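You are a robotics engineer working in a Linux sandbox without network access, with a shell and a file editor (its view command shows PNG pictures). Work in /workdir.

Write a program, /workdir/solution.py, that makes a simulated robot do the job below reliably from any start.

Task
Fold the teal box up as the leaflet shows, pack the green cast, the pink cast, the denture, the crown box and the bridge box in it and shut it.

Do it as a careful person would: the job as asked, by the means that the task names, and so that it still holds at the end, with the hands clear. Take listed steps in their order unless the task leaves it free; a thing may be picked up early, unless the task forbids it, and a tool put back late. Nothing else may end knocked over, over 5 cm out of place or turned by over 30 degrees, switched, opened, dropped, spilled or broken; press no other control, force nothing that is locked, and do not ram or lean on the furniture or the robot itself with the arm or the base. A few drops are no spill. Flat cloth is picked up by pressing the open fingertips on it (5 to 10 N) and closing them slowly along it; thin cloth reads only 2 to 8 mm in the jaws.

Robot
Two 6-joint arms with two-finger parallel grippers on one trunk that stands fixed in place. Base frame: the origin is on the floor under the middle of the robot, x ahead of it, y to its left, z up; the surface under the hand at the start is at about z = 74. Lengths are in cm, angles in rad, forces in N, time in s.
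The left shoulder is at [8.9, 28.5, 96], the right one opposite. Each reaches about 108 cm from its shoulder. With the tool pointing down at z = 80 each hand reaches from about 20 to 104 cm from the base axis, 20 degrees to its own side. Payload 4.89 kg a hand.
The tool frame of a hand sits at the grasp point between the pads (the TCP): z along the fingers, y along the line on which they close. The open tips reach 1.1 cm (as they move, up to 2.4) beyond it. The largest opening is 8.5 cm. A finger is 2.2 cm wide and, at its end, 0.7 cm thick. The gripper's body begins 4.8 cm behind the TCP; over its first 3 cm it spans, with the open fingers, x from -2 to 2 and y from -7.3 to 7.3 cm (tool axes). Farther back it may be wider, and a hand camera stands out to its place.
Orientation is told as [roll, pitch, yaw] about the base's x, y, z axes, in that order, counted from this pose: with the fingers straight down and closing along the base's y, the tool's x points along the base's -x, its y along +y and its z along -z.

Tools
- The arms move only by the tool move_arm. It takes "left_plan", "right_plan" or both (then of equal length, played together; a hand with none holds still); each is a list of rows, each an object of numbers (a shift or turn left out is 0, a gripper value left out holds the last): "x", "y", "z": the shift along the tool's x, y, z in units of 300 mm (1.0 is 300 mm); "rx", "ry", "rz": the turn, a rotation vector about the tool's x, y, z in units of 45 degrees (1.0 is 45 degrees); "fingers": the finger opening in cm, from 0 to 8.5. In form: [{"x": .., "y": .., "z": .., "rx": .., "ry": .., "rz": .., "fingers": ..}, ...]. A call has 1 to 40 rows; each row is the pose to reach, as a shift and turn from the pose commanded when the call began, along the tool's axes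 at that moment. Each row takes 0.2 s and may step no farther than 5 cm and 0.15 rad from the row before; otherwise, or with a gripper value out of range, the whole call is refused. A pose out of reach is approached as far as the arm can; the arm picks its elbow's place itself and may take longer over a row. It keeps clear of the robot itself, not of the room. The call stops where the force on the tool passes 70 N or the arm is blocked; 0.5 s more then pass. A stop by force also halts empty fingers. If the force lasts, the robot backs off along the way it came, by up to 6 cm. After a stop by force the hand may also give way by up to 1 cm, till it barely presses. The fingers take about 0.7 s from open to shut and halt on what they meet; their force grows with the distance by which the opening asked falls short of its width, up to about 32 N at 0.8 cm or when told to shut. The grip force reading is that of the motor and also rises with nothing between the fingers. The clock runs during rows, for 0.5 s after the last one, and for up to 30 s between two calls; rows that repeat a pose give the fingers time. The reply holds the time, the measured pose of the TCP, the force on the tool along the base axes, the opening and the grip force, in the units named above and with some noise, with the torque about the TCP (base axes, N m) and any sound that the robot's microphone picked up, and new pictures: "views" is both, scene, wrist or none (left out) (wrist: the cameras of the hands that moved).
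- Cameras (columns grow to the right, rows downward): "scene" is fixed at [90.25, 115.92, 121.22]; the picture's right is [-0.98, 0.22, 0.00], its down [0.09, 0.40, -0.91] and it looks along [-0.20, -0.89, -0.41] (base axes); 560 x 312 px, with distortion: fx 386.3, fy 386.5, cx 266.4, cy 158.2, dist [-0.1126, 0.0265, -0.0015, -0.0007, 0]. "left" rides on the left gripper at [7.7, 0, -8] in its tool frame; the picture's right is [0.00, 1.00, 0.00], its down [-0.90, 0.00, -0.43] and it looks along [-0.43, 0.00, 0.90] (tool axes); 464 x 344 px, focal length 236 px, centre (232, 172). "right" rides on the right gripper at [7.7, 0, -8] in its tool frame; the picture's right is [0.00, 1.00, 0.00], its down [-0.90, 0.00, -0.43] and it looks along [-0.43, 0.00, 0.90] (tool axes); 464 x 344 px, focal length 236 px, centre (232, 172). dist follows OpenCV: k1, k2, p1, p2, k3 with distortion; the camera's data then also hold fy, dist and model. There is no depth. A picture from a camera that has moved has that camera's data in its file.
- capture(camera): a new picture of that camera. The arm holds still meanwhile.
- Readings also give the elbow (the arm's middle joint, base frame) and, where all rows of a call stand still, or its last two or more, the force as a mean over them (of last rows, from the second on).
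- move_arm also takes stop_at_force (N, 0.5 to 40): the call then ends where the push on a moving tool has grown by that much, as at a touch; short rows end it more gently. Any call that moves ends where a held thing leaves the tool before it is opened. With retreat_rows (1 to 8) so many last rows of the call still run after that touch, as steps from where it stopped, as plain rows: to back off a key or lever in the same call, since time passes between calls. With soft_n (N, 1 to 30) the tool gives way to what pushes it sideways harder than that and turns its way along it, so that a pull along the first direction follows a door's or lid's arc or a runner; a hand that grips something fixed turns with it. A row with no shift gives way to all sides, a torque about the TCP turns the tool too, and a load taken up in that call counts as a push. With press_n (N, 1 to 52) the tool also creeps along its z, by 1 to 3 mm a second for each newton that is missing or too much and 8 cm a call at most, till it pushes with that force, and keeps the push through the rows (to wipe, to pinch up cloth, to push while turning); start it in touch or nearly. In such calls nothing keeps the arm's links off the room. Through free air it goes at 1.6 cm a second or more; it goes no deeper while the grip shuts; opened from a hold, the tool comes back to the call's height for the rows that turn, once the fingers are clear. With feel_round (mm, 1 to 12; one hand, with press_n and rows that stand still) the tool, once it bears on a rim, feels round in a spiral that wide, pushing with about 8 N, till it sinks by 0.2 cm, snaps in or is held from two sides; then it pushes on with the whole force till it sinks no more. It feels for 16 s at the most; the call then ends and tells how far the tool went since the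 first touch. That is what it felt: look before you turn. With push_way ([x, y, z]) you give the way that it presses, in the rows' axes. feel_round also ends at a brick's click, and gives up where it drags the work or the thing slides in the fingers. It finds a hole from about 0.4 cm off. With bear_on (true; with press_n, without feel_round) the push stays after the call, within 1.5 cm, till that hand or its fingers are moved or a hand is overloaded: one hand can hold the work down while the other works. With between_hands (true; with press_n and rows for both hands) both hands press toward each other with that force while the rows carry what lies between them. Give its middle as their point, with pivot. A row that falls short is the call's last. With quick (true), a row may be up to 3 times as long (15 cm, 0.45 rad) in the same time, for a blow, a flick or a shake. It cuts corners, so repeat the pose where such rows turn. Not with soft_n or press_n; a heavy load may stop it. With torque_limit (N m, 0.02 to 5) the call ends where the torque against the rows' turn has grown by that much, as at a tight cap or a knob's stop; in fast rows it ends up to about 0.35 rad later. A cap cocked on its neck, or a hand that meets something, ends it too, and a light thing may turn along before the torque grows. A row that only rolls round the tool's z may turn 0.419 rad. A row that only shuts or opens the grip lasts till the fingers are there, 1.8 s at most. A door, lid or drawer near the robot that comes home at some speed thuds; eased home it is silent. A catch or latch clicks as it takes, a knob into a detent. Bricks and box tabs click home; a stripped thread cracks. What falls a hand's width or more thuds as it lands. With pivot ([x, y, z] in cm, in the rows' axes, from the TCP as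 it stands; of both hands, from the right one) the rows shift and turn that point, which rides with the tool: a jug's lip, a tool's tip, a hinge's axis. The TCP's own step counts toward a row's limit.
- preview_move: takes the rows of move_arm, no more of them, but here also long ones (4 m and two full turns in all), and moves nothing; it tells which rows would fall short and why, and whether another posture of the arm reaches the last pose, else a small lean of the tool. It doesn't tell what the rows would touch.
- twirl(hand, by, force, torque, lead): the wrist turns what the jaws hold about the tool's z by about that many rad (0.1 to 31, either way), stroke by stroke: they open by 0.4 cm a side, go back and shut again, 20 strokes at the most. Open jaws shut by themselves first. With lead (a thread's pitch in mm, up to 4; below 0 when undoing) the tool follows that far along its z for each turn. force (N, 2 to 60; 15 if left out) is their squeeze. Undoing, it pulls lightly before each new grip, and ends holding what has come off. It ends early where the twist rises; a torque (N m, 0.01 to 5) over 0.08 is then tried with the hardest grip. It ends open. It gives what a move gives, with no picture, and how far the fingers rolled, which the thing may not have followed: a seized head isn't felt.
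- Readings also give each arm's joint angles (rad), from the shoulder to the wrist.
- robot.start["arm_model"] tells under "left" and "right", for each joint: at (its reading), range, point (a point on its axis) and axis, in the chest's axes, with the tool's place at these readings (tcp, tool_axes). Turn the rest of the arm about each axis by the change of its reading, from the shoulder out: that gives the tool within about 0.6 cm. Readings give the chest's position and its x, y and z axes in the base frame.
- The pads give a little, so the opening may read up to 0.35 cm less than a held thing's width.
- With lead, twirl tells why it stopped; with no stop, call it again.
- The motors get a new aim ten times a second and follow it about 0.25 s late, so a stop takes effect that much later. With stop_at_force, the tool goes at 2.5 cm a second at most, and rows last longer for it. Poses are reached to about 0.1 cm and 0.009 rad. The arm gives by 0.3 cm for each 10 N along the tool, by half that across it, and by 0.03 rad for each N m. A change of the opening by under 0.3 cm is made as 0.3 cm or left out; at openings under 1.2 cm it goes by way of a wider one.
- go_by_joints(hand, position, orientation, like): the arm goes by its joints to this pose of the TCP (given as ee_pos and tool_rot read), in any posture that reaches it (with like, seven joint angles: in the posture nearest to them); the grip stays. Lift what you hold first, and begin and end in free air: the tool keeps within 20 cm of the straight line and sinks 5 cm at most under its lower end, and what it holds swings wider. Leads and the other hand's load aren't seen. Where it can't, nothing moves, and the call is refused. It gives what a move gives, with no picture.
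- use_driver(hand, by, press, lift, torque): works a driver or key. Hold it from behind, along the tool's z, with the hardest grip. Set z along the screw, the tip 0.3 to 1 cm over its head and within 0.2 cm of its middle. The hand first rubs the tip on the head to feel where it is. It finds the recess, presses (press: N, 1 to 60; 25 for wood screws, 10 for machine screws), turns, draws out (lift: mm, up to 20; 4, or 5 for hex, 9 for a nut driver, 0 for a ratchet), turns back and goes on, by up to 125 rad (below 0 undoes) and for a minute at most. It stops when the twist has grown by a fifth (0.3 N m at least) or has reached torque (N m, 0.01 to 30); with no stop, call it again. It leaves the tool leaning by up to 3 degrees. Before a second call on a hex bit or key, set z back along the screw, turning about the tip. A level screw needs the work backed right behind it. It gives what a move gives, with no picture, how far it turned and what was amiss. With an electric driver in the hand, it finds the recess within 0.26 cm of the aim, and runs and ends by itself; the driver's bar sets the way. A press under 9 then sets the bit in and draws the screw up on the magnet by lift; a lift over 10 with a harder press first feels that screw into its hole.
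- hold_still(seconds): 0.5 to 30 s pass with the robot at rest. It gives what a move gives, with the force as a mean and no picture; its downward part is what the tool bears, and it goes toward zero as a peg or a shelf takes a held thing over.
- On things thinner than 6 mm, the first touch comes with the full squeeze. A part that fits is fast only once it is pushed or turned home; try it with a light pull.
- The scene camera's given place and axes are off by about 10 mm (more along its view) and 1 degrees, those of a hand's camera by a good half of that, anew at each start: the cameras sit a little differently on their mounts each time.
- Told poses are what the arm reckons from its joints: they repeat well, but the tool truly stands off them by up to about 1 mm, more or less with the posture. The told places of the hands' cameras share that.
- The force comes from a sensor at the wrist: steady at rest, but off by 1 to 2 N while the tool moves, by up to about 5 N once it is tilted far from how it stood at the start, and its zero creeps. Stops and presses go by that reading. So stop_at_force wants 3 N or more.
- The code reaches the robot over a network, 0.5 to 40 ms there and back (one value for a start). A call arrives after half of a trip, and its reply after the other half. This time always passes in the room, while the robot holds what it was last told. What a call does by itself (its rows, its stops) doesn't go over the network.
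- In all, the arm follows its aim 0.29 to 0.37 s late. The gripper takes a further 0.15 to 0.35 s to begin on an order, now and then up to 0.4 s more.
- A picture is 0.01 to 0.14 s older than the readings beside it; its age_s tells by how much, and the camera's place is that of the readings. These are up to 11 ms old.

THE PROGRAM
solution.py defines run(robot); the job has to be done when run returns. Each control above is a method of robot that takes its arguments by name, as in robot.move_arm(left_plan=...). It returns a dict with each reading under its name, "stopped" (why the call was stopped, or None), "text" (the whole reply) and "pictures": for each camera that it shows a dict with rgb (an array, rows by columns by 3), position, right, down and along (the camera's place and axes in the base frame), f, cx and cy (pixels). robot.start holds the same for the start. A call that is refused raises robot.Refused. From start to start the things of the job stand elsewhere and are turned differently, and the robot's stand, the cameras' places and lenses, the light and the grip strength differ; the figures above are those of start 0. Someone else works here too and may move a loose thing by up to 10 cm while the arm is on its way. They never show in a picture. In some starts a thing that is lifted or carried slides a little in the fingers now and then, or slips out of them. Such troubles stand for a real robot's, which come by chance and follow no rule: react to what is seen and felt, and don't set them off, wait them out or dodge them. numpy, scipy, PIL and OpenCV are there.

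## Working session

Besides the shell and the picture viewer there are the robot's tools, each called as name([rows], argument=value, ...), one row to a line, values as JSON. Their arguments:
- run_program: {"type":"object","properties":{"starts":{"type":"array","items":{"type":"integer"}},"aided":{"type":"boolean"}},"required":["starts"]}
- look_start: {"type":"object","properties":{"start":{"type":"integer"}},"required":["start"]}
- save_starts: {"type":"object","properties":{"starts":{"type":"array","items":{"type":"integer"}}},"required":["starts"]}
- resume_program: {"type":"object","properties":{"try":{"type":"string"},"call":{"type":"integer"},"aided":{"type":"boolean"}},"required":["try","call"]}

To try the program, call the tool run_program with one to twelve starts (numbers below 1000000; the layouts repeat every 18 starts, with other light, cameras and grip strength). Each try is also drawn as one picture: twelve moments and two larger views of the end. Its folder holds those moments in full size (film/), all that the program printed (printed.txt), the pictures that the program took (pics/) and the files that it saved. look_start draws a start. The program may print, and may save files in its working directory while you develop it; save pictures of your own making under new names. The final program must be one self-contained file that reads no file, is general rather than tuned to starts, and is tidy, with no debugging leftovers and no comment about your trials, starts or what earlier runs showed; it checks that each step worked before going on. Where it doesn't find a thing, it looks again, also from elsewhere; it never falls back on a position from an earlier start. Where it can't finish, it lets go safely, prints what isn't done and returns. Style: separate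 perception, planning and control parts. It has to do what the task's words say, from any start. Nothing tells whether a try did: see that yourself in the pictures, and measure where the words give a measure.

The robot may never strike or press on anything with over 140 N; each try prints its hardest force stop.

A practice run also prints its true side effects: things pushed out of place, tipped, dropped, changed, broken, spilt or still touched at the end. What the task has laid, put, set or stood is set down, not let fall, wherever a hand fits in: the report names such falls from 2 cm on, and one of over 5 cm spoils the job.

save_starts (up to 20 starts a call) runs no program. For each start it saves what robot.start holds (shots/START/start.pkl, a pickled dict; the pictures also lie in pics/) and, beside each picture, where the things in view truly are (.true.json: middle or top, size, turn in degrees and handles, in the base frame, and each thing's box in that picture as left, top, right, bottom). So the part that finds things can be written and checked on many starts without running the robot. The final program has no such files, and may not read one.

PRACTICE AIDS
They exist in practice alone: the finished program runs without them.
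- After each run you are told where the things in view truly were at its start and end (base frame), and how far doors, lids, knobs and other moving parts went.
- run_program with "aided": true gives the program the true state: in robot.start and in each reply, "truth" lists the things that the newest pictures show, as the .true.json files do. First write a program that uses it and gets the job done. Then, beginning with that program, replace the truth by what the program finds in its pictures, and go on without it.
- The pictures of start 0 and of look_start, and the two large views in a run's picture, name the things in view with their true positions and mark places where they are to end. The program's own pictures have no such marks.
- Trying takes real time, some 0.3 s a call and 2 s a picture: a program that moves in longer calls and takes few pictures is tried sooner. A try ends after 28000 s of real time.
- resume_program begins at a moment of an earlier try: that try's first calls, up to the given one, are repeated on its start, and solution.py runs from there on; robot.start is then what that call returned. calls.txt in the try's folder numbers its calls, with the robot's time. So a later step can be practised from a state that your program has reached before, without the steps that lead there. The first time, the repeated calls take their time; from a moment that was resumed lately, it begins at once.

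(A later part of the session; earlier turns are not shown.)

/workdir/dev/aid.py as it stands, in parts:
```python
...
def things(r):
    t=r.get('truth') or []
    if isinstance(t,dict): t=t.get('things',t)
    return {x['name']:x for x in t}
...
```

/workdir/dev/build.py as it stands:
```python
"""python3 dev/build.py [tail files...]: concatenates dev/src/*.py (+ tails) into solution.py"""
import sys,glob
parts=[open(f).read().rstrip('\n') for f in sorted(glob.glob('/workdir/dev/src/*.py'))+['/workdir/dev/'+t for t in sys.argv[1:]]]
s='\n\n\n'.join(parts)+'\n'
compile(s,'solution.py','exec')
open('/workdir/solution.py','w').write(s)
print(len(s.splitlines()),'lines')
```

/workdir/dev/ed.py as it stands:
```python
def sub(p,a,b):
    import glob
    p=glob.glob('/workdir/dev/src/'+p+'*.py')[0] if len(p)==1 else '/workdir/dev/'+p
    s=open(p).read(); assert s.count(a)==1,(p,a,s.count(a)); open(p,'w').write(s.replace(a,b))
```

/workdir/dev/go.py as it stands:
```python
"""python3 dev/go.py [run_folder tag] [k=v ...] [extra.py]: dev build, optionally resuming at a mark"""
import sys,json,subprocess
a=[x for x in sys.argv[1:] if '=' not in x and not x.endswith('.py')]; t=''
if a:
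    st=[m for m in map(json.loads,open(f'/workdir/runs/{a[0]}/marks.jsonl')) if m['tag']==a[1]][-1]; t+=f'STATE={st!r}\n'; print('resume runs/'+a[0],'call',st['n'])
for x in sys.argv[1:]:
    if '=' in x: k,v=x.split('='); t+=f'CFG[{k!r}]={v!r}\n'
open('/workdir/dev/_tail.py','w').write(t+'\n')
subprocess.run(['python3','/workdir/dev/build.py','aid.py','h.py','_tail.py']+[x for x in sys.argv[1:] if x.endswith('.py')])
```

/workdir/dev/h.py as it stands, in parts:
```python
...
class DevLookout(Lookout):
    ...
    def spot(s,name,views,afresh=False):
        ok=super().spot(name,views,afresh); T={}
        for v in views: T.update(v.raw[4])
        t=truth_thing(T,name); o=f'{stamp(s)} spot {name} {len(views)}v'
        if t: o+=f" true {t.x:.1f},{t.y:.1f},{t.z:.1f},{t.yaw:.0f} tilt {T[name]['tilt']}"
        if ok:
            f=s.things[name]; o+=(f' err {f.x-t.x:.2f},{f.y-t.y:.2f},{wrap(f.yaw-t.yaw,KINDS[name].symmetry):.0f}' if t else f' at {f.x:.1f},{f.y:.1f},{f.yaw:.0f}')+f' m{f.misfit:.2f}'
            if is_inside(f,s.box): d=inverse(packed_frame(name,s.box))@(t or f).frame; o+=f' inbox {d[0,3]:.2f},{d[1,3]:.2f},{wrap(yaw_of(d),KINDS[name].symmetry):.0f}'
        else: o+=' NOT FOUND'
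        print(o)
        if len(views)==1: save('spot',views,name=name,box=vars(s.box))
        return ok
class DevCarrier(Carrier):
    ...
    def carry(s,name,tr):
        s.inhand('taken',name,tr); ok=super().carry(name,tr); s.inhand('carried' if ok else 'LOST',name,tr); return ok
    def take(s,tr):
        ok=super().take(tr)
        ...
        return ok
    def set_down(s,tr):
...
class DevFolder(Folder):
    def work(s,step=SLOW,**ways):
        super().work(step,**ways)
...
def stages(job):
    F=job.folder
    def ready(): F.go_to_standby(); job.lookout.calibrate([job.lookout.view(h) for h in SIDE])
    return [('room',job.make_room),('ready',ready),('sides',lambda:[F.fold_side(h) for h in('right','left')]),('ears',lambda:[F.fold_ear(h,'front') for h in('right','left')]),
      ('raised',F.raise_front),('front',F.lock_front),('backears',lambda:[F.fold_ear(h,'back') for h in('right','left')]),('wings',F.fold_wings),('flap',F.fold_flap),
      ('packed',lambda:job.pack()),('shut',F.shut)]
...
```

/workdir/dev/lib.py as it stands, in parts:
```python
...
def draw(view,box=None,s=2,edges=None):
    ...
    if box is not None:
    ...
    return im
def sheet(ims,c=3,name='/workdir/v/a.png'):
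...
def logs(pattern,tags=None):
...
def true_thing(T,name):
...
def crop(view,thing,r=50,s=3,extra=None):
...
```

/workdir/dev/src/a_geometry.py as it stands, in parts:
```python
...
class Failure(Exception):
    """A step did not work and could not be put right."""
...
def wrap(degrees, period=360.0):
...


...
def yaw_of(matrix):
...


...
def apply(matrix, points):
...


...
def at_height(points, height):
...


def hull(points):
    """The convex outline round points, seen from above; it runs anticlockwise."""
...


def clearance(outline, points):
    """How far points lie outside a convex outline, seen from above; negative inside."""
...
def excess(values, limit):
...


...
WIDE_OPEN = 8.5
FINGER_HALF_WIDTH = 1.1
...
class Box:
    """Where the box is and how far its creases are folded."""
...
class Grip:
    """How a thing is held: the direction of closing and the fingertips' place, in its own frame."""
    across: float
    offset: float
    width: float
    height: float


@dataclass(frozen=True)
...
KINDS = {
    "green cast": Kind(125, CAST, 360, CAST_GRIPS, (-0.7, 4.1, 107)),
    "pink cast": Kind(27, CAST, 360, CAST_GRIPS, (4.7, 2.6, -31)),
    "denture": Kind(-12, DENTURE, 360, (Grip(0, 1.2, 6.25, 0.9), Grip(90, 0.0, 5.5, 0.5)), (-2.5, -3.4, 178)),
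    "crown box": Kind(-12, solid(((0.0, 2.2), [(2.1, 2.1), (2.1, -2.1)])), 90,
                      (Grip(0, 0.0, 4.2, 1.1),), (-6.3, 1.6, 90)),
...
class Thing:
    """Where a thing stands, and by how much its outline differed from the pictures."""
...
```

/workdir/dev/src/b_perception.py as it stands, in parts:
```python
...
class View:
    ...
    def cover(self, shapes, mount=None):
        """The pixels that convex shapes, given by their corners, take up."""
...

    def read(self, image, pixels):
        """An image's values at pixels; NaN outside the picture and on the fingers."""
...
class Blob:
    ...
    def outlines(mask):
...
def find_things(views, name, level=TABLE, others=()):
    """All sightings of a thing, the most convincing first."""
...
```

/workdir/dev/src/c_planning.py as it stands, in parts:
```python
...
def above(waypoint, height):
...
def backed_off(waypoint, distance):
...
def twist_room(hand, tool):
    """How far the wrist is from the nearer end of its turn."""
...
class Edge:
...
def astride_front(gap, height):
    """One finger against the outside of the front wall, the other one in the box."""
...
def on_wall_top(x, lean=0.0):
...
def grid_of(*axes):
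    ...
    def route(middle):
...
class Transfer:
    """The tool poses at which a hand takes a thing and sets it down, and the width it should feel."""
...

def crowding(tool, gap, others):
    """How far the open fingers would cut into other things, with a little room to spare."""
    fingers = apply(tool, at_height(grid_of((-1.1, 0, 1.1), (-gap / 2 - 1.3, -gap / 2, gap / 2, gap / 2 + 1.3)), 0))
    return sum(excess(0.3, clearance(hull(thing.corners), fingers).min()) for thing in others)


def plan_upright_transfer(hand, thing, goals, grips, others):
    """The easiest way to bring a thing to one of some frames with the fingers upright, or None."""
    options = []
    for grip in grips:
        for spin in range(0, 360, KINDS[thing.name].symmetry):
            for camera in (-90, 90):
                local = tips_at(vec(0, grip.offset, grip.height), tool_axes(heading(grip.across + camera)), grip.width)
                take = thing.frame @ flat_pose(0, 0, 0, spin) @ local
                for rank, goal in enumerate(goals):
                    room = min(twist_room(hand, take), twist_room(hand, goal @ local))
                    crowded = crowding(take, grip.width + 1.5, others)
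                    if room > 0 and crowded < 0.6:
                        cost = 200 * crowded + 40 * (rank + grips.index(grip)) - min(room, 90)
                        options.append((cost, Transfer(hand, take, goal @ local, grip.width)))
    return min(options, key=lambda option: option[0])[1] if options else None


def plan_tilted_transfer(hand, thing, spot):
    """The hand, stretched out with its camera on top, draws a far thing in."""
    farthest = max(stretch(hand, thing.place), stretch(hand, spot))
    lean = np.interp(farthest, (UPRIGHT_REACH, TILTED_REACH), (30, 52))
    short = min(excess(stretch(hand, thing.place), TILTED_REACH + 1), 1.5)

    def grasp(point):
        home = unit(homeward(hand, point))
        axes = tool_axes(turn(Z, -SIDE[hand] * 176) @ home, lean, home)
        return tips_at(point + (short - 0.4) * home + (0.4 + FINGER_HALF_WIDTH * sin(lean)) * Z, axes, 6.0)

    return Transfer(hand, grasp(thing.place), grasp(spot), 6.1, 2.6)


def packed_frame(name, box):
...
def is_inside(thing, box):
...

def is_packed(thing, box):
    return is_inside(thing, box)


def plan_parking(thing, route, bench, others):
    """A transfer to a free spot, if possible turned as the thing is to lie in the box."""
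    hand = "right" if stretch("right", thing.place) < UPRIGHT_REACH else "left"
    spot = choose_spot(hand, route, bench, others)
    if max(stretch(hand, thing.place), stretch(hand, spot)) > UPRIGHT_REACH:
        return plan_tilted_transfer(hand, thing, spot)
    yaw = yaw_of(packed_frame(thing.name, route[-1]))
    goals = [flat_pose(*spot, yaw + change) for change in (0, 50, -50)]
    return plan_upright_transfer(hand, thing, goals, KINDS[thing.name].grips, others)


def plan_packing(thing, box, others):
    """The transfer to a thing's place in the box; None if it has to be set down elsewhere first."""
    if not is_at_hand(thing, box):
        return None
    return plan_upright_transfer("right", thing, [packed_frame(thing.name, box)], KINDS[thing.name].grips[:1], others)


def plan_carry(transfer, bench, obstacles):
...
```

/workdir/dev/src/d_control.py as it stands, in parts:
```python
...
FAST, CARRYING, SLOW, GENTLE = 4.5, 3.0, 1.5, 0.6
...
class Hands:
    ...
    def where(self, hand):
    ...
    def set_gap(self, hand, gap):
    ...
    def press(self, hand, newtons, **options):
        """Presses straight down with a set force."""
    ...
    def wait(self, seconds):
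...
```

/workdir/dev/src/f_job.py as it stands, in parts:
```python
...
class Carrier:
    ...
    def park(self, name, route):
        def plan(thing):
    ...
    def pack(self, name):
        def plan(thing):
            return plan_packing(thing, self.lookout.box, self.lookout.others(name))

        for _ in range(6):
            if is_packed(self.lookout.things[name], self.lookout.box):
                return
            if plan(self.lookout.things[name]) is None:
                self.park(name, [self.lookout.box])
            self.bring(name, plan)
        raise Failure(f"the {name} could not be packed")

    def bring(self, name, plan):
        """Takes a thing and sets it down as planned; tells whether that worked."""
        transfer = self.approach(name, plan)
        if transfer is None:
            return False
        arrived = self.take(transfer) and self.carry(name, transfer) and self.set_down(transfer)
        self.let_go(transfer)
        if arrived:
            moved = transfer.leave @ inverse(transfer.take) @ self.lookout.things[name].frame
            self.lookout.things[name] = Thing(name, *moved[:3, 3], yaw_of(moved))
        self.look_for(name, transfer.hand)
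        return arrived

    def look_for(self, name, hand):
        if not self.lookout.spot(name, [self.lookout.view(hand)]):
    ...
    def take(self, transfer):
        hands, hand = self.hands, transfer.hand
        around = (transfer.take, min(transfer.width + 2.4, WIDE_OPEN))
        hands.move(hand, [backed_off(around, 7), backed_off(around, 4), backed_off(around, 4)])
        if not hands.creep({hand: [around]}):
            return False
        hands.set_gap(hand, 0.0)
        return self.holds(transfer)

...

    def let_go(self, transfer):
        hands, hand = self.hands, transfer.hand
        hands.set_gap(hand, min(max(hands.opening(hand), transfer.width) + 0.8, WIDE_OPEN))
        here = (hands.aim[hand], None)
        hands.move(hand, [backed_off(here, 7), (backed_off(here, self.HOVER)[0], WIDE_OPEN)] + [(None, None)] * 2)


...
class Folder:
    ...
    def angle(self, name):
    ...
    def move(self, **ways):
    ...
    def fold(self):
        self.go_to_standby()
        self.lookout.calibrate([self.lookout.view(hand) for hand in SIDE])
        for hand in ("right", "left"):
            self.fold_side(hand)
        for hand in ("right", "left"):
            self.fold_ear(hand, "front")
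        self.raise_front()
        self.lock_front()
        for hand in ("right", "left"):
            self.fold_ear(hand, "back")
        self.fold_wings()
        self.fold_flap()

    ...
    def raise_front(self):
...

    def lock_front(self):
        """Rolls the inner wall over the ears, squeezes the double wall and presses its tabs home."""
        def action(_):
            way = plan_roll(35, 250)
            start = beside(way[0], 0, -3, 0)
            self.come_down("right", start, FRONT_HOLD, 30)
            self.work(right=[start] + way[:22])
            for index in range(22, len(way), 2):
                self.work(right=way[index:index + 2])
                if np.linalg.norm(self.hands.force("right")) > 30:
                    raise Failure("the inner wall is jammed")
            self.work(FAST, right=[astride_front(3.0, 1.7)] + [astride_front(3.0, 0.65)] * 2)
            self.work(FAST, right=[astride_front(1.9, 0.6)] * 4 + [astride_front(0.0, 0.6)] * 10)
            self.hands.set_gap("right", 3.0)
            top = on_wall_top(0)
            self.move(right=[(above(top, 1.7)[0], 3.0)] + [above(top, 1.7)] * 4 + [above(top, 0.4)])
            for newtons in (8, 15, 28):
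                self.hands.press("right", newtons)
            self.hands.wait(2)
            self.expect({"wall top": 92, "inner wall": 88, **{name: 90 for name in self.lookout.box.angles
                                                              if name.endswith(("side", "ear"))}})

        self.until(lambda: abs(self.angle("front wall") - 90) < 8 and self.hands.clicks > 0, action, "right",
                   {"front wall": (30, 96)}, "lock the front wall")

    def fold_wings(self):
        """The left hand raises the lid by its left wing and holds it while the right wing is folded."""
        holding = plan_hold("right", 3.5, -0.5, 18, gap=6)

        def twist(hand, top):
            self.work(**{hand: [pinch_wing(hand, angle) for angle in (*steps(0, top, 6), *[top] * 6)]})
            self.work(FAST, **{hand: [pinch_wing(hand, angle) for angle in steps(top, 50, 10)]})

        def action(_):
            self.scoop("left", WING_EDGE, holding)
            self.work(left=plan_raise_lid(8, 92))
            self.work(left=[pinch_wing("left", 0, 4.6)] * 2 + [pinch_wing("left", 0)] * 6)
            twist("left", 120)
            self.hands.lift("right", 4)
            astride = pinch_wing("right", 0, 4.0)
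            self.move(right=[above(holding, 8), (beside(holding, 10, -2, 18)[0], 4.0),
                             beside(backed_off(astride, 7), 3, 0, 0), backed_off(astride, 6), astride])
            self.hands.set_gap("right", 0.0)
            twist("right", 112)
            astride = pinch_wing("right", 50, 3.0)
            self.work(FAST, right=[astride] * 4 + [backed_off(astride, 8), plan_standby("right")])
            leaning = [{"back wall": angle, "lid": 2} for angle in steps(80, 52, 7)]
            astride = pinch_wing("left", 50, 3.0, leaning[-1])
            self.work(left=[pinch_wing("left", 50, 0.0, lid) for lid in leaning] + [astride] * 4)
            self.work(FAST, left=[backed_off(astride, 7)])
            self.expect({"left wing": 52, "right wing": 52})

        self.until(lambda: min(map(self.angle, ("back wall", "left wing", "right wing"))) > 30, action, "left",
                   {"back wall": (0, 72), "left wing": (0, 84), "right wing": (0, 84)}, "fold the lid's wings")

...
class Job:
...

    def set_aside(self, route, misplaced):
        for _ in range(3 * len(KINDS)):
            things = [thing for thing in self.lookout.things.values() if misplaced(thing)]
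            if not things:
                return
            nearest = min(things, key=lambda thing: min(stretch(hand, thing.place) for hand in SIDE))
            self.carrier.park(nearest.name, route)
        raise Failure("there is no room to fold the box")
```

```bash
cd /workdir; cut -c1-230 runs/044_start10/out.txt | sed -e 's/ z74.. tl0//' -e 's/  */ /g' -e 's/ M\[[^]]*\]//g' | head -90
```

```text
[213] w t=432 box 0.11,-0.12,-0.0 |r [ 0.02 -7.88 8.06] F[-0.2 -2. 4.5] g5.08 | LS=84 RS=84 LFE=92 RFE=92 LBE=-35 FW=91 WT=32 IW=13
[214] w t=434 box 0.11,-0.12,-0.0 |r [-0.02 -7.55 7.68] F[-0.8 -2.1 3.9] g5.08 | LS=84 RS=84 LFE=94 RFE=93 LBE=-35 FW=91 WT=41 IW=13
[215] w t=434 box 0.11,-0.12,0.0 |r [ 0. -7.29 7.2 ] F[-0.3 -0.7 4.8] g5.08 | LS=84 RS=84 LFE=95 RFE=95 LBE=-35 FW=91 WT=51 IW=13
[216] w t=436 box 0.12,-0.12,-0.0 |r [ 0.02 -7.14 6.76] F[-1.5 1. 4.3] g5.08 | LS=85 RS=85 LFE=96 RFE=96 LBE=-35 FW=91 WT=61 IW=13
[217] w t=437 box 0.12,-0.12,-0.1 |r [ 0.02 -7.15 6.3 ] F[0.7 0.5 4.5] g5.08 | LS=86 RS=86 LFE=95 RFE=95 LBE=-35 FW=89 WT=72 IW=13
[218] w t=438 box 0.11,-0.14,-0.1 |r [ 0.02 -7.1 5.64] F[-0.1 1. 4.7] g5.08 | LS=88 RS=88 LFE=95 RFE=95 LBE=-35 FW=89 WT=82 IW=13
[219] w t=439 box 0.12,-0.12,-0.0 |r [ 0.03 -7.03 4.97] F[0.4 0.1 3.4] g5.08 | LS=90 RS=90 LFE=90 RFE=90 LBE=-35 FW=90 WT=92 IW=11
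[220] w t=440 box 0.12,-0.11,-0.0 |r [ 0.02 -6.84 4.35] F[ 1. -0.3 4.9] g4.84 | LS=90 RS=90 LFE=90 RFE=90 LBE=-35 FW=90 WT=98 IW=14
[221] w t=442 box 0.12,-0.12,-0.0 |r [ 0.01 -6.69 3.75] F[0.6 0.5 6.3] g4.32 | LS=90 RS=90 LFE=90 RFE=90 LBE=-35 FW=90 WT=98 IW=24
[222] w t=443 box 0.12,-0.11,-0.0 |r [-0. -6.68 2.96] F[-0.1 1.2 4.6] g3.73 | LS=90 RS=90 LFE=90 RFE=90 LBE=-35 FW=90 WT=98 IW=35
 STOPPED 223 stopped in row 2 (right hand): the held thing left the tool; the commanded pose is now the measured one
[224] w t=446 box 0.12,-0.11,-0.0 |r [-0.02 -6.78 2.19] F[-0.5 1.5 4.4] g3.24 | LS=90 RS=90 LFE=90 RFE=90 LBE=-35 FW=90 WT=98 IW=47
[225] w t=447 box 0.12,-0.11,-0.0 |r [-0.03 -7.17 1.76] F[ 0.8 -2.3 7. ] g2.45 | LS=90 RS=90 LFE=90 RFE=90 LBE=-35 FW=90 WT=98 IW=60
[226] w t=448 box 0.12,-0.11,-0.0 |r [-0. -6.85 0.72] F[-0.3 1.7 3.1] g3.08 | LS=90 RS=90 LFE=90 RFE=90 LBE=-35 FW=90 WT=98 IW=58
[227] w t=452 box 0.13,-0.10,-0.1 |r [-0.03 -7.94 0.68] F[1.1 1. 5.1] g0.92 | LS=90 RS=90 LFE=90 RFE=90 LBE=-35 FW=90 WT=71 IW=109
 HEARD 230 click, click
[238 t=469] look box 52.3,12.9,-59.8 err -0.11,0.19,0.0 | true LS=90 RS=90 LFE=90 RFE=90 LBE=-35 RBE=-36 FW=90 WT=93 IW=86 | seen FW=89
[238 t=469] ==== MARK front 04:28:31
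[243] w t=482 box 0.11,-0.20,-0.1 |r [6.29 5.33 2.39] F[-0.1 -0.6 -1.6] g0.00 | LS=90 RS=90 LFE=90 LBE=-35 RBE=146 FW=90 WT=93 IW=86
[245] w t=491 box 0.11,-0.20,-0.1 |r [ 7.09 11.13 2.28] F[ 0.2 -0.5 -1. ] g0.00 | LS=90 RS=90 LFE=90 RBE=85 FW=90 WT=93 IW=86
 STOPPED 247 stopped in row 1 (left hand): the held thing left the tool; the commanded pose is now the measured one
[251 t=496] look box 52.3,12.9,-59.8 err -0.08,0.18,0.0 | true LS=90 RS=90 LFE=90 RFE=90 LBE=-35 RBE=85 FW=90 WT=93 IW=86 | seen RS=92
[256] w t=511 box 0.09,-0.15,-0.0 |l [-6.27 5.37 2.38] F[0.5 1.8 0.3] g0.00 | LS=90 RS=90 RFE=90 LBE=148 RBE=85 FW=90 WT=93 IW=86
[258] w t=519 box 0.09,-0.15,-0.1 |l [-7.15 11.16 2.19] F[-0.2 0.3 1.7] g0.00 | RS=90 RFE=90 LBE=86 RBE=85 FW=90 WT=93 IW=86
 STOPPED 260 stopped in row 1 (right hand): the held thing left the tool; the commanded pose is now the measured one
[264 t=524] look box 52.3,12.9,-59.8 err -0.08,0.17,0.0 | true LS=90 RS=90 LFE=90 RFE=90 LBE=86 RBE=85 FW=90 WT=93 IW=86 | seen LS=91
[264 t=524] ==== MARK backears 04:29:40
[269] w t=535 box 0.08,-0.15,-0.1 |l [-15.55 22.82 0.08] F[-0.6 0.6 1.6] g4.64 | RS=90 LFE=90 RFE=90 RBE=85 FW=90 WT=93 IW=86
[270] w t=536 box 0.13,-0.08,-0.5 |l [-14.96 22.92 0.06] F[-4.1 1.8 0.8] g4.61 | RS=90 LFE=90 RFE=90 RBE=85 FW=90 WT=93 IW=86
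[271] w t=540 box 0.18,-0.03,-1.0 |l [-14.57 23.16 0.74] F[-1.6 -0.6 1.2] g4.61 | RS=90 LFE=90 RFE=90 RBE=85 FW=90 WT=93 IW=86 BW=3 LW=1
[272] w t=546 box 0.24,0.04,-1.4 |l [-13.28 5.38 14.05] F[0.4 1.1 2.3] g4.64 | RS=90 LFE=90 RFE=90 RBE=90 FW=90 WT=93 IW=86 BW=87 LW=4
[273] w t=550 box 0.24,0.04,-1.4 |l [-11.63 8.57 15.35] F[0.6 1.8 3.5] g0.29 | RS=90 LFE=90 RFE=90 RBE=90 FW=90 WT=93 IW=86 BW=87 LW=2
[274] w t=556 box 0.06,0.16,-0.1 |l [-7.74 6.44 15.32] F[ 8.9 -0.1 1.3] g0.36 | RS=90 RFE=90 RBE=89 FW=90 WT=93 IW=86 BW=84 LID=6 LW=118
[275] w t=560 box 0.07,0.19,-0.1 |l [-10.92 6.69 15.34] F[-3.7 0.1 2.3] g0.32 | RS=90 RFE=90 RBE=89 FW=90 WT=93 IW=86 BW=84 LID=6 LW=51
 STOPPED 276 stopped in row 1 (right hand): the held thing left the tool; the commanded pose is now the measured one
[280] w t=572 box -0.14,-0.38,-2.0 |r [ 8.48 6.32 15.3 ] F[ 4.9 -0.4 0.2] g0.29 | LS=90 RS=90 LBE=89 RBE=89 BW=82 LID=8 LW=53 RW=110
[281] w t=576 box 0.00,-0.37,-1.9 |r [10.74 6.67 15.31] F[ 2.4 -0.7 -0.4] g0.32 | LS=90 RS=90 LBE=89 RBE=89 BW=82 LID=8 LW=52 RW=48
[282] w t=580 box 0.03,-0.39,-1.9 |r [17.02 2.05 23.93] F[-0.5 0.7 -0.7] g8.51 | LS=90 LFE=90 LBE=89 WT=93 BW=82 LID=8 LW=52 RW=48
[283] w t=584 box 0.38,-0.09,0.6 |l [-10.8 15.68 13.6 ] F[ 0.3 -0.2 0.9] g3.01 | LS=90 RS=90 LBE=87 RBE=87 BW=44 LID=1 LW=52 RW=48
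[284] w t=585 box 0.38,-0.06,0.4 |l [-12.71 17.53 20. ] F[-0.6 0.8 1. ] g3.01 | RS=90 RFE=90 LBE=86 RBE=86 BW=36 LW=52 RW=48
[289 t=589] look box 52.5,12.7,-59.3 err -0.07,0.20,0.1 | true LS=90 RS=90 LFE=90 RFE=90 LBE=86 RBE=86 FW=90 WT=93 IW=86 BW=36 LW=52 RW=48 | seen BW=36 LW=52 RW=49
[289 t=589] ==== MARK wings 04:31:14
[291] w t=594 box 0.08,-0.19,-0.2 |r [ 3.48 -0.5 1.08] F[ 0.7 -0.1 -0.5] g6.05 | RS=90 LFE=90 RFE=90 RBE=86 FW=90 WT=93 IW=86 BW=36
[293] w t=597 box 0.08,-0.17,-0.2 |l [-3.09 26.02 13.15] F[ 0.1 2.1 -0.3] g6.05 | RS=90 RFE=90 RBE=86 FW=90 WT=93 IW=86 BW=36
[295] w t=606 box 0.12,-0.12,-0.5 |l [-2.94 21.3 15.85] F[1.9 2.2 6.2] g0.32 | RS=90 RFE=90 RBE=87 FW=90 WT=93 IW=86 LID=4 FLAP=109 LW=52
[296] w t=610 box 0.14,-0.10,-0.5 |l [-4.39 20.56 24.15] F[ 0.2 -0.6 1.4] g3.01 | RS=90 LFE=90 RFE=90 RBE=86 FW=90 WT=93 IW=86 BW=36 FLAP=53
 STOPPED 298 stopped in row 1 (right hand): the held thing left the tool; the commanded pose is now the measured one
[302 t=616] look box 52.6,12.7,-59.6 err -0.08,0.24,0.3 | true LS=90 RS=90 LFE=90 RFE=90 LBE=86 RBE=86 FW=90 WT=93 IW=86 BW=36 LID=4 FLAP=53 LW=52 RW=48 | seen BW=37 FLAP=60
[302 t=616] ==== MARK flap 04:31:42
```

```bash
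cd /workdir; cat > dev/r6.py <<'E'
exec(open('/workdir/dev/lib.py').read())
ims=[]
for d in logs('043*',['carried']):
    n=d['name']; v=d['V'][0]; t=true_thing(d['T'],n)
    if t is None: print('no truth'); continue
    F=[f for f in find_things([v],n,t.z) if np.linalg.norm(f.place-t.place)<3]
    print(n,v.hand,[np.round((f.x-t.x,f.y-t.y,wrap(f.yaw-t.yaw,KINDS[n].symmetry),f.misfit),2) for f in F])
    ims.append(cv2.resize(draw(v,None,1),None,fx=.6,fy=.6))
sheet(ims[:10],5)
E
python3 dev/r6.py
```

```text
bridge box right []
denture right [array([0.03, 0.1 , 2.5 , 0.09])]
crown box right []
green cast left [array([ 0.2 ,  0.15, -1.  ,  0.17])]
pink cast left [array([ 0.05, -0.24, -1.  ,  0.06])]
crown box right []
bridge box right [array([ -0.18,  -0.58, -14.5 ,   0.3 ])]
denture right [array([ -1.06,  -0.31, 126.5 ,   0.3 ])]
pink cast left [array([ 0.06, -0.25,  1.  ,  0.08])]
green cast left [array([ 0.23, -0.23,  0.5 ,  0.07])]
bridge box right []
crown box right [array([-0.79,  1.13,  0.  ,  0.56])]
denture right [array([-0.05, -0.04,  0.5 ,  0.05])]
green cast left []
pink cast left []
crown box right [array([-0.95,  1.15, -0.5 ,  0.57])]
bridge box right []
denture right [array([0.02, 0.1 , 4.  , 0.11])]
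pink cast left [array([ 0.17, -0.11,  1.5 ,  0.06])]
green cast left [array([ 0.25, -0.13, -0.5 ,  0.06])]
```

View /workdir/v/a.png

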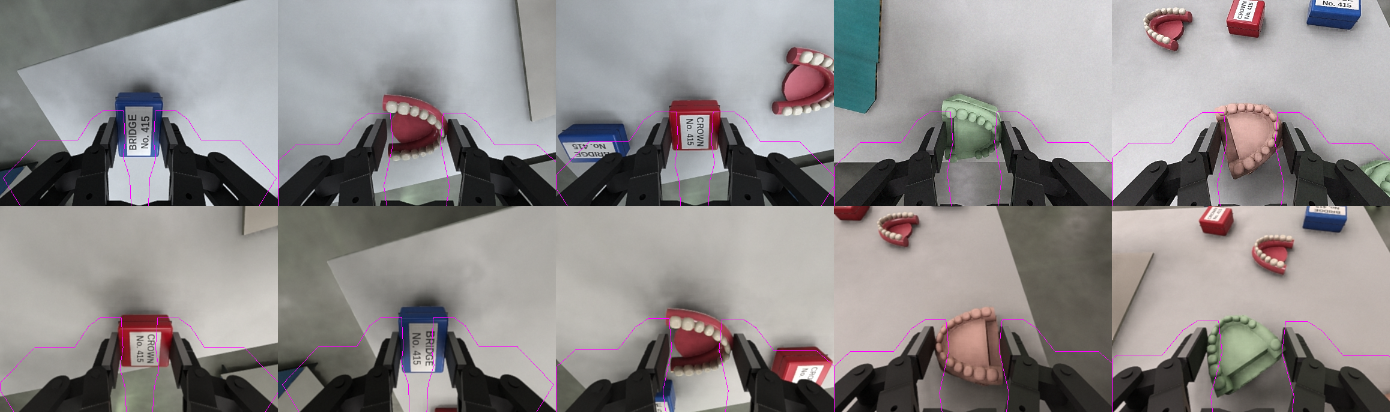

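```bash
cd /workdir/dev; python3 - <<'E'
from ed import sub
# ---- planning
sub('c','''def is_packed(thing, box):
    return is_inside(thing, box)
''','''def misplacement(thing, box):
    """How far a thing's outline sticks out of the one it is to have in the box."""
    return clearance(hull(apply(packed_frame(thing.name, box), KINDS[thing.name].corners)), thing.corners).max()
''')
sub('c','''    width: float
    tolerance: float = 0.9
''','''    width: float
    play: float = 2.4
    tolerance: float = 0.9
''')
sub('c','return Transfer(hand, grasp(thing.place), grasp(spot), 6.1, 2.6)','return Transfer(hand, grasp(thing.place), grasp(spot), 6.1, tolerance=2.6)')
sub('c','''def crowding(tool, gap, others):
    """How far the open fingers would cut into other things, with a little room to spare."""
    fingers = apply(tool, at_height(grid_of((-1.1, 0, 1.1), (-gap / 2 - 1.3, -gap / 2, gap / 2, gap / 2 + 1.3)), 0))
    return sum(excess(0.3, clearance(hull(thing.corners), fingers).min()) for thing in others)


def plan_upright_transfer(hand, thing, goals, grips, others):
    """The easiest way to bring a thing to one of some frames with the fingers upright, or None."""
    options = []
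''','''def crowding(tool, gap, outlines):
    """How far the open fingers would cut into some outlines."""
    across = np.outer((-1, 1), (gap / 2, gap / 2 + 1.1)).ravel()
    fingers = apply(tool, at_height(grid_of((-FINGER_HALF_WIDTH, 0, FINGER_HALF_WIDTH), across), 0))
    return sum(excess(0.1, clearance(outline, fingers).min()) for outline in outlines)


def surroundings(box, others):
    """The outlines of what stands in the way of the fingers: other things and the box's walls."""
    walls = [hull(apply(box.frame, at_height(grid_of(x, y), 0.0))) for x, y in (
        ((-10.5, -9.3), (-9, 9)), ((9.3, 10.5), (-9, 9)), ((-10, 10), (-9, -7.2)), ((-10, 10), (7.7, 9)))]
    return [hull(thing.corners) for thing in others] + (walls if box.angles else [])


def plan_upright_transfer(hand, thing, goals, grips, outlines):
    """The easiest way to bring a thing to one of some frames with the fingers upright, or None."""
    options = []
''')
sub('c','''                for rank, goal in enumerate(goals):
                    room = min(twist_room(hand, take), twist_room(hand, goal @ local))
                    crowded = crowding(take, grip.width + 1.5, others)
                    if room > 0 and crowded < 0.6:
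                        cost = 200 * crowded + 40 * (rank + grips.index(grip)) - min(room, 90)
                        options.append((cost, Transfer(hand, take, goal @ local, grip.width)))
''','''                play = 2.4 if crowding(take, grip.width + 3, outlines) == 0 else 1.0
                crowded = crowding(take, grip.width + play, outlines)
                for rank, goal in enumerate(goals):
                    room = min(twist_room(hand, take), twist_room(hand, goal @ local))
                    if room > 0 and crowded < 0.6:
                        cost = 200 * crowded + 40 * (rank + grips.index(grip)) - min(room, 90)
                        options.append((cost, Transfer(hand, take, goal @ local, grip.width, play)))
''')
sub('c','''    return plan_upright_transfer(hand, thing, goals, KINDS[thing.name].grips, others)
''','''    return plan_upright_transfer(hand, thing, goals, KINDS[thing.name].grips, surroundings(route[0], others))
''')
sub('c','''    return plan_upright_transfer("right", thing, [packed_frame(thing.name, box)], KINDS[thing.name].grips[:1], others)
''','''    return plan_upright_transfer("right", thing, [packed_frame(thing.name, box)], KINDS[thing.name].grips[:1],
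                                 surroundings(box, others))
''')
# ---- job
sub('f','''        for _ in range(6):
            if is_packed(self.lookout.things[name], self.lookout.box):
                return
            if plan(self.lookout.things[name]) is None:
                self.park(name, [self.lookout.box])
            self.bring(name, plan)
        raise Failure(f"the {name} could not be packed")
''','''        for allowed in (0.45, 0.55, 0.65, 0.8, 1.0, 1.5):
            if plan(self.lookout.things[name]) is None:
                self.park(name, [self.lookout.box])
            self.bring(name, plan)
            if misplacement(self.lookout.things[name], self.lookout.box) < allowed:
                return
        raise Failure(f"the {name} could not be packed")
''')
sub('f','''        arrived = self.take(transfer) and self.carry(name, transfer) and self.set_down(transfer)
        self.let_go(transfer)
        if arrived:
''','''        arrived = self.take(transfer) and self.carry(name, transfer) and self.set_down(transfer)
        if arrived and self.is_propped_up(transfer):
            back = replace(transfer, take=self.hands.aim[transfer.hand], leave=transfer.take)
            arrived = False
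            if self.carry(name, back):
                self.set_down(back)
        self.let_go(transfer)
        if arrived:
''')
sub('f','''min(transfer.width + 2.4, WIDE_OPEN))
        hands.move(hand, [backed_off(around, 7), backed_off(around, 4), backed_off(around, 4)])''','''min(transfer.width + transfer.play, WIDE_OPEN))
        hands.move(hand, [backed_off(around, 8)] * 2 + [backed_off(around, 5.5)] * 2)''')
sub('f','''    def let_go(self, transfer):''','''    def is_propped_up(self, transfer):
        """Whether a thing touched down early: it has slid in the fingers, or something is under it."""
        return (self.hands.where(transfer.hand) - transfer.leave)[2, 3] > 0.6

    def let_go(self, transfer):''')
sub('f','''        self.raise_front()
        self.lock_front()
''','''        self.raise_front()
        self.roll_front()
''')
sub('f','''    def lock_front(self):
        """Rolls the inner wall over the ears, squeezes the double wall and presses its tabs home."""
''','''    def roll_front(self):
        """Rolls the inner wall over the ears and locks it."""
''')
sub('f','''            self.work(FAST, right=[astride_front(3.0, 1.7)] + [astride_front(3.0, 0.65)] * 2)
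            self.work(FAST, right=[astride_front(1.9, 0.6)] * 4 + [astride_front(0.0, 0.6)] * 10)
            self.hands.set_gap("right", 3.0)
            top = on_wall_top(0)
            self.move(right=[(above(top, 1.7)[0], 3.0)] + [above(top, 1.7)] * 4 + [above(top, 0.4)])
            for newtons in (8, 15, 28):
                self.hands.press("right", newtons)
            self.hands.wait(2)
''','''            self.lock_front()
''')
sub('f','''    def fold_wings(self):''','''    def lock_front(self):
        """Squeezes the double wall at its foot and presses on its top till the tabs click home."""
        top = on_wall_top(0)
        over = (above(top, 1.7)[0], 3.0)
        for _ in range(3):
            self.work(FAST, right=[astride_front(3.0, 1.7)] + [astride_front(3.0, 0.65)] * 2)
            self.work(FAST, right=[astride_front(1.9, 0.6)] * 4 + [astride_front(0.0, 0.6)] * 12)
            self.hands.set_gap("right", 3.0)
            self.move(right=[over] + [above(top, 1.7)] * 4 + [above(top, 0.4)])
            for newtons in (8, 15, 28):
                self.hands.press("right", newtons)
            self.hands.wait(2)
            if self.hands.clicks:
                return
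            self.move(right=[above(top, 1.7)] + [over] * 4 + [astride_front(3.0, 6.5)])

    def fold_wings(self):''')
sub('f','''    def set_aside(self, route, misplaced):''','''    def pack(self):
        for name in KINDS:
            self.carrier.pack(name)

    def set_aside(self, route, misplaced):''')
sub('h.py',"('front',F.lock_front)","('front',F.roll_front)")
sub('h.py',"wrap(yaw_of(d),KINDS[name].symmetry):.0f}'","wrap(yaw_of(d),KINDS[name].symmetry):.0f} mis {misplacement(f,s.box):.2f}'")
E
cat > r7.py <<'E'
exec(open('/workdir/dev/lib.py').read())
box=Box(52,4,-60,{'a':1}); TH=[Thing(n,*packed_frame(n,box)[:3,3],yaw_of(packed_frame(n,box))) for n in KINDS]
for k,t in enumerate(TH):
    for oth,lab in((TH[:k],'before'),(TH[:k]+TH[k+1:],'all')):
        tr=plan_packing(t,box,oth); print(t.name,lab,tr and (tr.play,round(crowding(tr.take,tr.width+tr.play,surroundings(box,oth)),2),round(twist_room('right',tr.take))),end=' | ')
    print()
E
python3 r7.py; cd ..; python3 dev/go.py 044_start10 flap verbose=1
```

```text
green cast before (2.4, np.float64(0.0), 148) | green cast all None | 
pink cast before (2.4, np.float64(0.0), 102) | pink cast all None | 
denture before (2.4, np.float64(0.0), 161) | denture all (1.0, np.float64(0.0), 161) | 
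crown box before (1.0, np.float64(0.0), 80) | crown box all (1.0, np.float64(0.0), 80) | 
bridge box before (1.0, np.float64(0.0), 161) | bridge box all (1.0, np.float64(0.0), 161) | 
2193 lines
resume runs/044_start10 call 302
```

resume_program(try="runs/044_start10", call=302, aided=true)

```text
start 10: the program ran to its end; ended at 1011 s after 197 calls; force stops 0; side effects: none; picture: runs/045_start10/film.png
truly, at the start (base frame, cm): teal box middle [76.0, 34.3, 74.1], turned -15.0 degrees; green cast middle [106.1, 68.1, 75.3], turned 134.0 degrees; teal box inside top [76.0, 34.5, 74.3], turned -15.0 degrees; pink cast middle [107.3, 48.9, 75.3], turned -176.0 degrees; denture middle [67.4, -4.4, 75.0], turned -79.0 degrees; crown box middle [46.0, 8.7, 75.1], turned 37.0 degrees; bridge box middle [53.0, 3.4, 75.1], turned 97.0 degrees; teal box inner wall middle [71.6, 17.8, 74.1], turned to -0.0 degrees (shut 90.0, open 0.0); teal box wall top middle [72.4, 20.8, 74.1], turned to -0.0 degrees (shut 90.0, open 0.0); teal box left side middle [64.0, 37.5, 74.1], turned to 0.0 degrees (shut 90.0, open 0.0); teal box left back ear middle [66.7, 47.9, 74.1], turned to 0.0 degrees (shut 90.0, open 0.0); teal box left front ear middle [61.3, 27.1, 74.1], turned to -0.0 degrees (shut 90.0, open 0.0); teal box front wall middle [73.2, 23.7, 74.1], turned to -0.0 degrees (shut 90.0, open 0.0); teal box left lid wing middle [70.6, 58.1, 74.1], turned to 0.0 degrees (shut 90.0, open 0.0); teal box back wall middle [78.8, 44.9, 74.1], turned to -0.0 degrees (shut 90.0, open 0.0); teal box right front ear middle [85.2, 20.7, 74.1], turned to -0.0 degrees (shut 90.0, open 0.0)
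truly, at the end (base frame, cm): teal box middle [52.8, 12.6, 74.1], turned -60.0 degrees; green cast middle [55.7, 15.9, 75.6], turned 51.0 degrees; teal box inside top [52.9, 12.7, 74.3], turned -60.0 degrees; pink cast middle [57.5, 9.7, 75.6], turned -93.0 degrees; denture middle [48.7, 13.3, 75.3], turned 121.0 degrees; crown box middle [51.0, 19.0, 75.4], turned 121.0 degrees; bridge box middle [72.5, -32.6, 75.1], turned 33.0 degrees; teal box right side middle [57.7, 4.3, 76.9], turned to 90.0 degrees (shut 90.0, open 0.0); teal box left lid wing middle [63.1, 30.8, 83.5], turned to 52.0 degrees (shut 90.0, open 0.0); teal box right front ear middle [49.4, 2.8, 76.9], turned to 89.6 degrees (shut 90.0, open 0.0)
truly, parts that move: teal box inner wall turns from 90 (shut) to 0 (open) degrees: -0 at the start, -0 to 109.4 on the way, 86.5 at the end; teal box wall top turns from 90 (shut) to 0 (open) degrees: -0 at the start, -0 to 98.4 on the way, 92.7 at the end; teal box left side turns from 90 (shut) to 0 (open) degrees: 0 at the start, 0 to 90 on the way, 90 at the end; teal box left back ear turns from 90 (shut) to 0 (open) degrees: 0 at the start, -34.7 to 147.9 on the way, 86.1 at the end; teal box left front ear turns from 90 (shut) to 0 (open) degrees: -0 at the start, -0 to 96.2 on the way, 89.6 at the end; teal box front wall turns from 90 (shut) to 0 (open) degrees: -0 at the start, -0 to 90.8 on the way, 89.5 at the end; teal box left lid wing turns from 90 (shut) to 0 (open) degrees: 0 at the start, 0 to 118.1 on the way, 52 at the end; teal box back wall turns from 90 (shut) to 0 (open) degrees: -0 at the start, -0 to 87.3 on the way, 36.2 at the end
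```

```bash
cd /workdir; cat > dev/o.sh <<'E'
#!/bin/bash
# dev/o.sh run_folder : compact log
sed -e 's/ z74.. tl0//' -e 's/  */ /g' -e 's/ M\[[^]]*\]//g' -e 's/\[ /[/g' -e 's/ \]/]/g' /workdir/runs/$1/out.txt | grep -v 'held thing left' | cut -c1-${2:-200}
E
chmod +x dev/o.sh; dev/o.sh 045_start10
```

```text
[305 t=621] spot green cast 1v true 66.1,-9.3,74.0,79 tilt 0 err 0.11,0.06,-1 m0.09
[309 t=628] taken r gap 5.00 intool [0.15 -0.09 2.2] yaw 180 tilt 0
[311 t=635] carried r gap 5.00 intool [0.14 -0.09 2.18] yaw -180 tilt 0
[312 t=639] down 0.03
[315 t=643] spot green cast 1v true 56.0,15.5,74.3,48 tilt 0 err 0.43,0.00,0 m0.24 inbox -0.04,-0.08,0 mis 0.48
[317 t=644] spot green cast 1v true 56.0,15.5,74.3,48 tilt 0 err 0.45,0.01,0 m0.25 inbox -0.04,-0.08,0 mis 0.50
[321 t=650] taken r gap 5.00 intool [0.27 -0.15 2.21] yaw 180 tilt 0
[323 t=658] carried r gap 5.00 intool [0.31 -0.11 2.14] yaw -180 tilt 0
[324 t=662] down 0.01
[327 t=665] spot green cast 1v true 55.9,15.3,74.3,48 tilt 0 err 0.38,0.10,0 m0.24 inbox -0.26,-0.14,0 mis 0.37
[329 t=670] spot pink cast 1v true 52.8,-13.6,74.0,130 tilt 0 err -0.07,-0.02,2 m0.10
[333 t=676] taken r gap 5.04 intool [-0.05 -0.07 2.14] yaw -2 tilt 0
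[335 t=685] carried r gap 5.00 intool [-0.01 0.04 2.47] yaw 0 tilt 0
[336 t=688] down 0.32
[339 t=692] spot pink cast 1v true 57.4,10.2,74.3,-91 tilt 0 err 0.30,-0.22,7 m0.21 inbox -0.02,-0.03,-1 mis 0.53
[341 t=693] spot pink cast 1v true 57.4,10.2,74.3,-91 tilt 0 err 0.27,-0.35,6 m0.19 inbox -0.02,-0.03,-1 mis 0.47
[345 t=700] taken r gap 5.11 intool [-0.38 -0.04 2.15] yaw -3 tilt 0
[347 t=707] carried r gap 5.11 intool [-0.34 0.05 2.12] yaw -4 tilt 0
[348 t=711] down 0.90
[349 t=711] taken r gap 5.08 intool [-0.44 -0.02 2.16] yaw -3 tilt 7
[351 t=718] carried r gap 5.08 intool [-0.38 -0.03 2.12] yaw -2 tilt 7
[352 t=722] down 0.02
[355 t=725] spot pink cast 1v true 57.6,10.3,74.3,-86 tilt 0 err 0.30,-0.23,6 m0.19 inbox -0.12,0.17,4 mis 0.88
[357 t=726] spot pink cast 1v true 57.6,10.3,74.3,-86 tilt 0 err 0.29,-0.30,8 m0.21 inbox -0.12,0.17,4 mis 0.92
[361 t=733] taken r gap 5.24 intool [-0.32 -0.02 2.21] yaw -8 tilt 0
[363 t=740] carried r gap 5.24 intool [-0.38 -0.02 2.21] yaw -8 tilt 0
[364 t=744] down 0.01
[367 t=748] spot pink cast 1v true 57.4,10.5,74.3,-98 tilt 0 err 0.09,0.43,11 m0.23 inbox -0.32,-0.03,-8 mis 0.86
[369 t=749] spot pink cast 1v true 57.4,10.5,74.3,-98 tilt 0 err 0.11,0.49,6 m0.24 inbox -0.32,-0.03,-8 mis 0.79
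[373 t=755] taken r gap 5.20 intool [0.52 0.01 2.19] yaw -5 tilt 0
[375 t=763] carried r gap 5.08 intool [0.59 0.04 2.23] yaw -3 tilt 0
[376 t=767] down 0.03
[379 t=771] spot pink cast 1v true 57.4,9.6,74.3,-92 tilt 0 err 0.28,-0.25,8 m0.20 inbox 0.58,-0.03,-2 mis 0.78
[381 t=774] spot denture 1v true 73.1,-21.0,74.0,118 tilt 0 err 0.06,-0.10,-1 m0.08
[385 t=781] taken r gap 6.25 intool [-1.28 -0.02 1.75] yaw -89 tilt 0
[387 t=788] carried r gap 6.25 intool [-1.23 -0.01 1.8] yaw -89 tilt 0
[388 t=792] down 0.41
[391 t=796] spot denture 1v true 48.7,13.3,74.3,121 tilt 0 err 0.18,0.11,0 m0.09 inbox -0.05,-0.09,2 mis 0.33
[393 t=800] spot crown box 1v true 84.1,-20.0,74.0,-60 tilt 0 err -0.16,-0.03,2 m0.09
[397 t=807] taken r gap 4.19 intool [-0.07 -0.09 2.29] yaw -179 tilt 0
[399 t=814] carried r gap 4.19 intool [0.05 -0.01 2.26] yaw -180 tilt 0
[400 t=818] down 0.05
[403 t=822] spot crown box 1v true 51.0,19.0,74.3,121 tilt 0 err 0.20,0.03,4 m0.18 inbox -0.03,-0.13,0 mis 0.34
[405 t=826] spot bridge box 1v true 72.1,-32.0,74.0,31 tilt 0 err 0.01,-0.03,0 m0.11
[409 t=832] taken r gap 3.80 intool [-0.06 -0.01 2.39] yaw -180 tilt 0
[411 t=840] carried r gap 3.80 intool [-0.08 -0.04 2.31] yaw -180 tilt 0
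[412 t=843] down 1.20
[413 t=843] taken r gap 3.80 intool [-0.07 -0.11 2.39] yaw -180 tilt 1
[415 t=851] carried r gap 3.80 intool [-0.07 -0.07 2.34] yaw 180 tilt 1
[416 t=852] down 0.11
[419 t=856] spot bridge box 1v true 72.2,-32.1,74.0,32 tilt 0 err 0.04,-0.05,1 m0.10
[421 t=857] spot bridge box 1v true 72.2,-32.1,74.0,32 tilt 0 err 0.03,-0.06,1 m0.10
[425 t=864] taken r gap 3.80 intool [-0.02 -0.05 2.31] yaw -180 tilt 0
[427 t=871] carried r gap 3.80 intool [-0.07 -0.03 2.34] yaw -180 tilt 0
[428 t=874] down 1.12
[429 t=874] taken r gap 3.80 intool [-0. -0.04 2.31] yaw -180 tilt 1
[431 t=882] carried r gap 3.80 intool [-0.03 -0.02 2.33] yaw -180 tilt 1
[432 t=883] down 0.06
[435 t=887] spot bridge box 1v true 72.2,-32.2,74.0,33 tilt 0 err 0.07,-0.08,0 m0.11
[437 t=888] spot bridge box 1v true 72.2,-32.2,74.0,33 tilt 0 err 0.07,-0.08,0 m0.10
[441 t=895] taken r gap 3.80 intool [-0. -0.03 2.29] yaw -180 tilt 0
[443 t=902] carried r gap 3.80 intool [0.02 -0.08 2.27] yaw -180 tilt 0
[444 t=906] down 1.19
[445 t=906] taken r gap 3.80 intool [-0.07 -0.06 2.28] yaw -180 tilt 0
[447 t=913] carried r gap 3.80 intool [0.01 -0.09 2.29] yaw -180 tilt 0
[448 t=915] down 0.02
[451 t=918] spot bridge box 1v true 72.3,-32.4,74.0,33 tilt 0 err 0.02,-0.03,0 m0.10
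[453 t=919] spot bridge box 1v true 72.3,-32.4,74.0,33 tilt 0 err 0.05,-0.03,0 m0.10
[457 t=926] taken r gap 3.80 intool [-0.03 -0.06 2.29] yaw -180 tilt 0
[459 t=933] carried r gap 3.80 intool [-0.01 -0.04 2.24] yaw -180 tilt 0
[460 t=937] down 1.14
[461 t=937] taken r gap 3.80 intool [-0.05 -0.1 2.23] yaw -180 tilt 1
[463 t=944] carried r gap 3.80 intool [-0. -0.05 2.29] yaw -180 tilt 1
[464 t=946] down 0.00
[467 t=950] spot bridge box 1v true 72.3,-32.4,74.0,33 tilt 0 err 0.07,-0.08,0 m0.10
[469 t=950] spot bridge box 1v true 72.3,-32.4,74.0,33 tilt 0 err 0.07,-0.09,0 m0.10
[473 t=957] taken r gap 3.80 intool [0. 0.01 2.26] yaw -179 tilt 0
[475 t=964] carried r gap 3.80 intool [-0.01 -0.09 2.31] yaw -180 tilt 0
[476 t=968] down 1.13
[477 t=968] taken r gap 3.80 intool [-0.1 -0.02 2.22] yaw -180 tilt 1
[479 t=975] carried r gap 3.80 intool [-0. -0.07 2.22] yaw -179 tilt 1
[480 t=977] down -0.01
[483 t=981] spot bridge box 1v true 72.4,-32.5,74.0,33 tilt 0 err 0.08,-0.08,0 m0.10
[485 t=982] spot bridge box 1v true 72.4,-32.5,74.0,33 tilt 0 err 0.08,-0.07,0 m0.10
[489 t=988] taken r gap 3.80 intool [-0.01 -0.08 2.28] yaw 180 tilt 0
[491 t=995] carried r gap 3.80 intool [-0.01 -0.05 2.24] yaw -180 tilt 0
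[492 t=998] down 1.65
[493 t=998] taken r gap 3.80 intool [-0.01 -0.08 2.74] yaw -180 tilt 1
[495 t=1006] carried r gap 3.80 intool [0.02 -0.04 2.77] yaw 180 tilt 0
[496 t=1007] down 0.48
[499 t=1011] spot bridge box 1v true 72.5,-32.6,74.0,33 tilt 0 err 0.11,0.02,0 m0.10
Traceback (most recent call last):
 File "solution.py", line 2179, in run
 try: main(job,st['tag'] if st else None)
 ~~~~^^^^^^^^^^^^^^^^^^^^^^^^^^^^^^^
 File "solution.py", line 2189, in main
 for n,f in S[names.index(tag)+1 if tag else 0:names.index(CFG.get('last','shut'))+1]: f(); mark(job,n)
 ~^^
 File "solution.py", line 2186, in <lambda>
 ('packed',lambda:job.pack()),('shut',F.shut)]
 ~~~~~~~~^^
 File "solution.py", line 2046, in pack
 self.carrier.pack(name)
 ~~~~~~~~~~~~~~~~~^^^^^^
 File "solution.py", line 1636, in pack
 raise Failure(f"the {name} could not be packed")
<run_path>.Failure: the bridge box could not be packed
```

```bash
cd /workdir; cat > dev/r8.py <<'E'
exec(open('/workdir/dev/lib.py').read())
ims=[];im2=[]
for d in logs('045*',['spot']):
    n=d['name']; v=d['V'][0]; t=true_thing(d['T'],n)
    if t.z<74.2: continue
    col=(np.abs(v.tint) > 0.11) & (np.abs(wrap(np.angle(v.tint, deg=True) - KINDS[n].hue)) < 24)
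    c=crop(v,t,60,2,col); ims.append(c)
    h=cv2.cvtColor(np.dstack([(np.angle(v.tint,deg=True)%360)/2,np.clip(np.abs(v.tint)*600,0,255),np.full(col.shape,255)]).astype(np.uint8),cv2.COLOR_HSV2RGB)
    old=v.rgb; v.rgb=h; im2.append(crop(v,t,60,2,v.cover([t.corners]))); v.rgb=old
k=[0,3,5,-2,-1]
sheet([ims[i] for i in k]+[im2[i] for i in k],5)
E
python3 dev/r8.py
```

```text
(no output)
```

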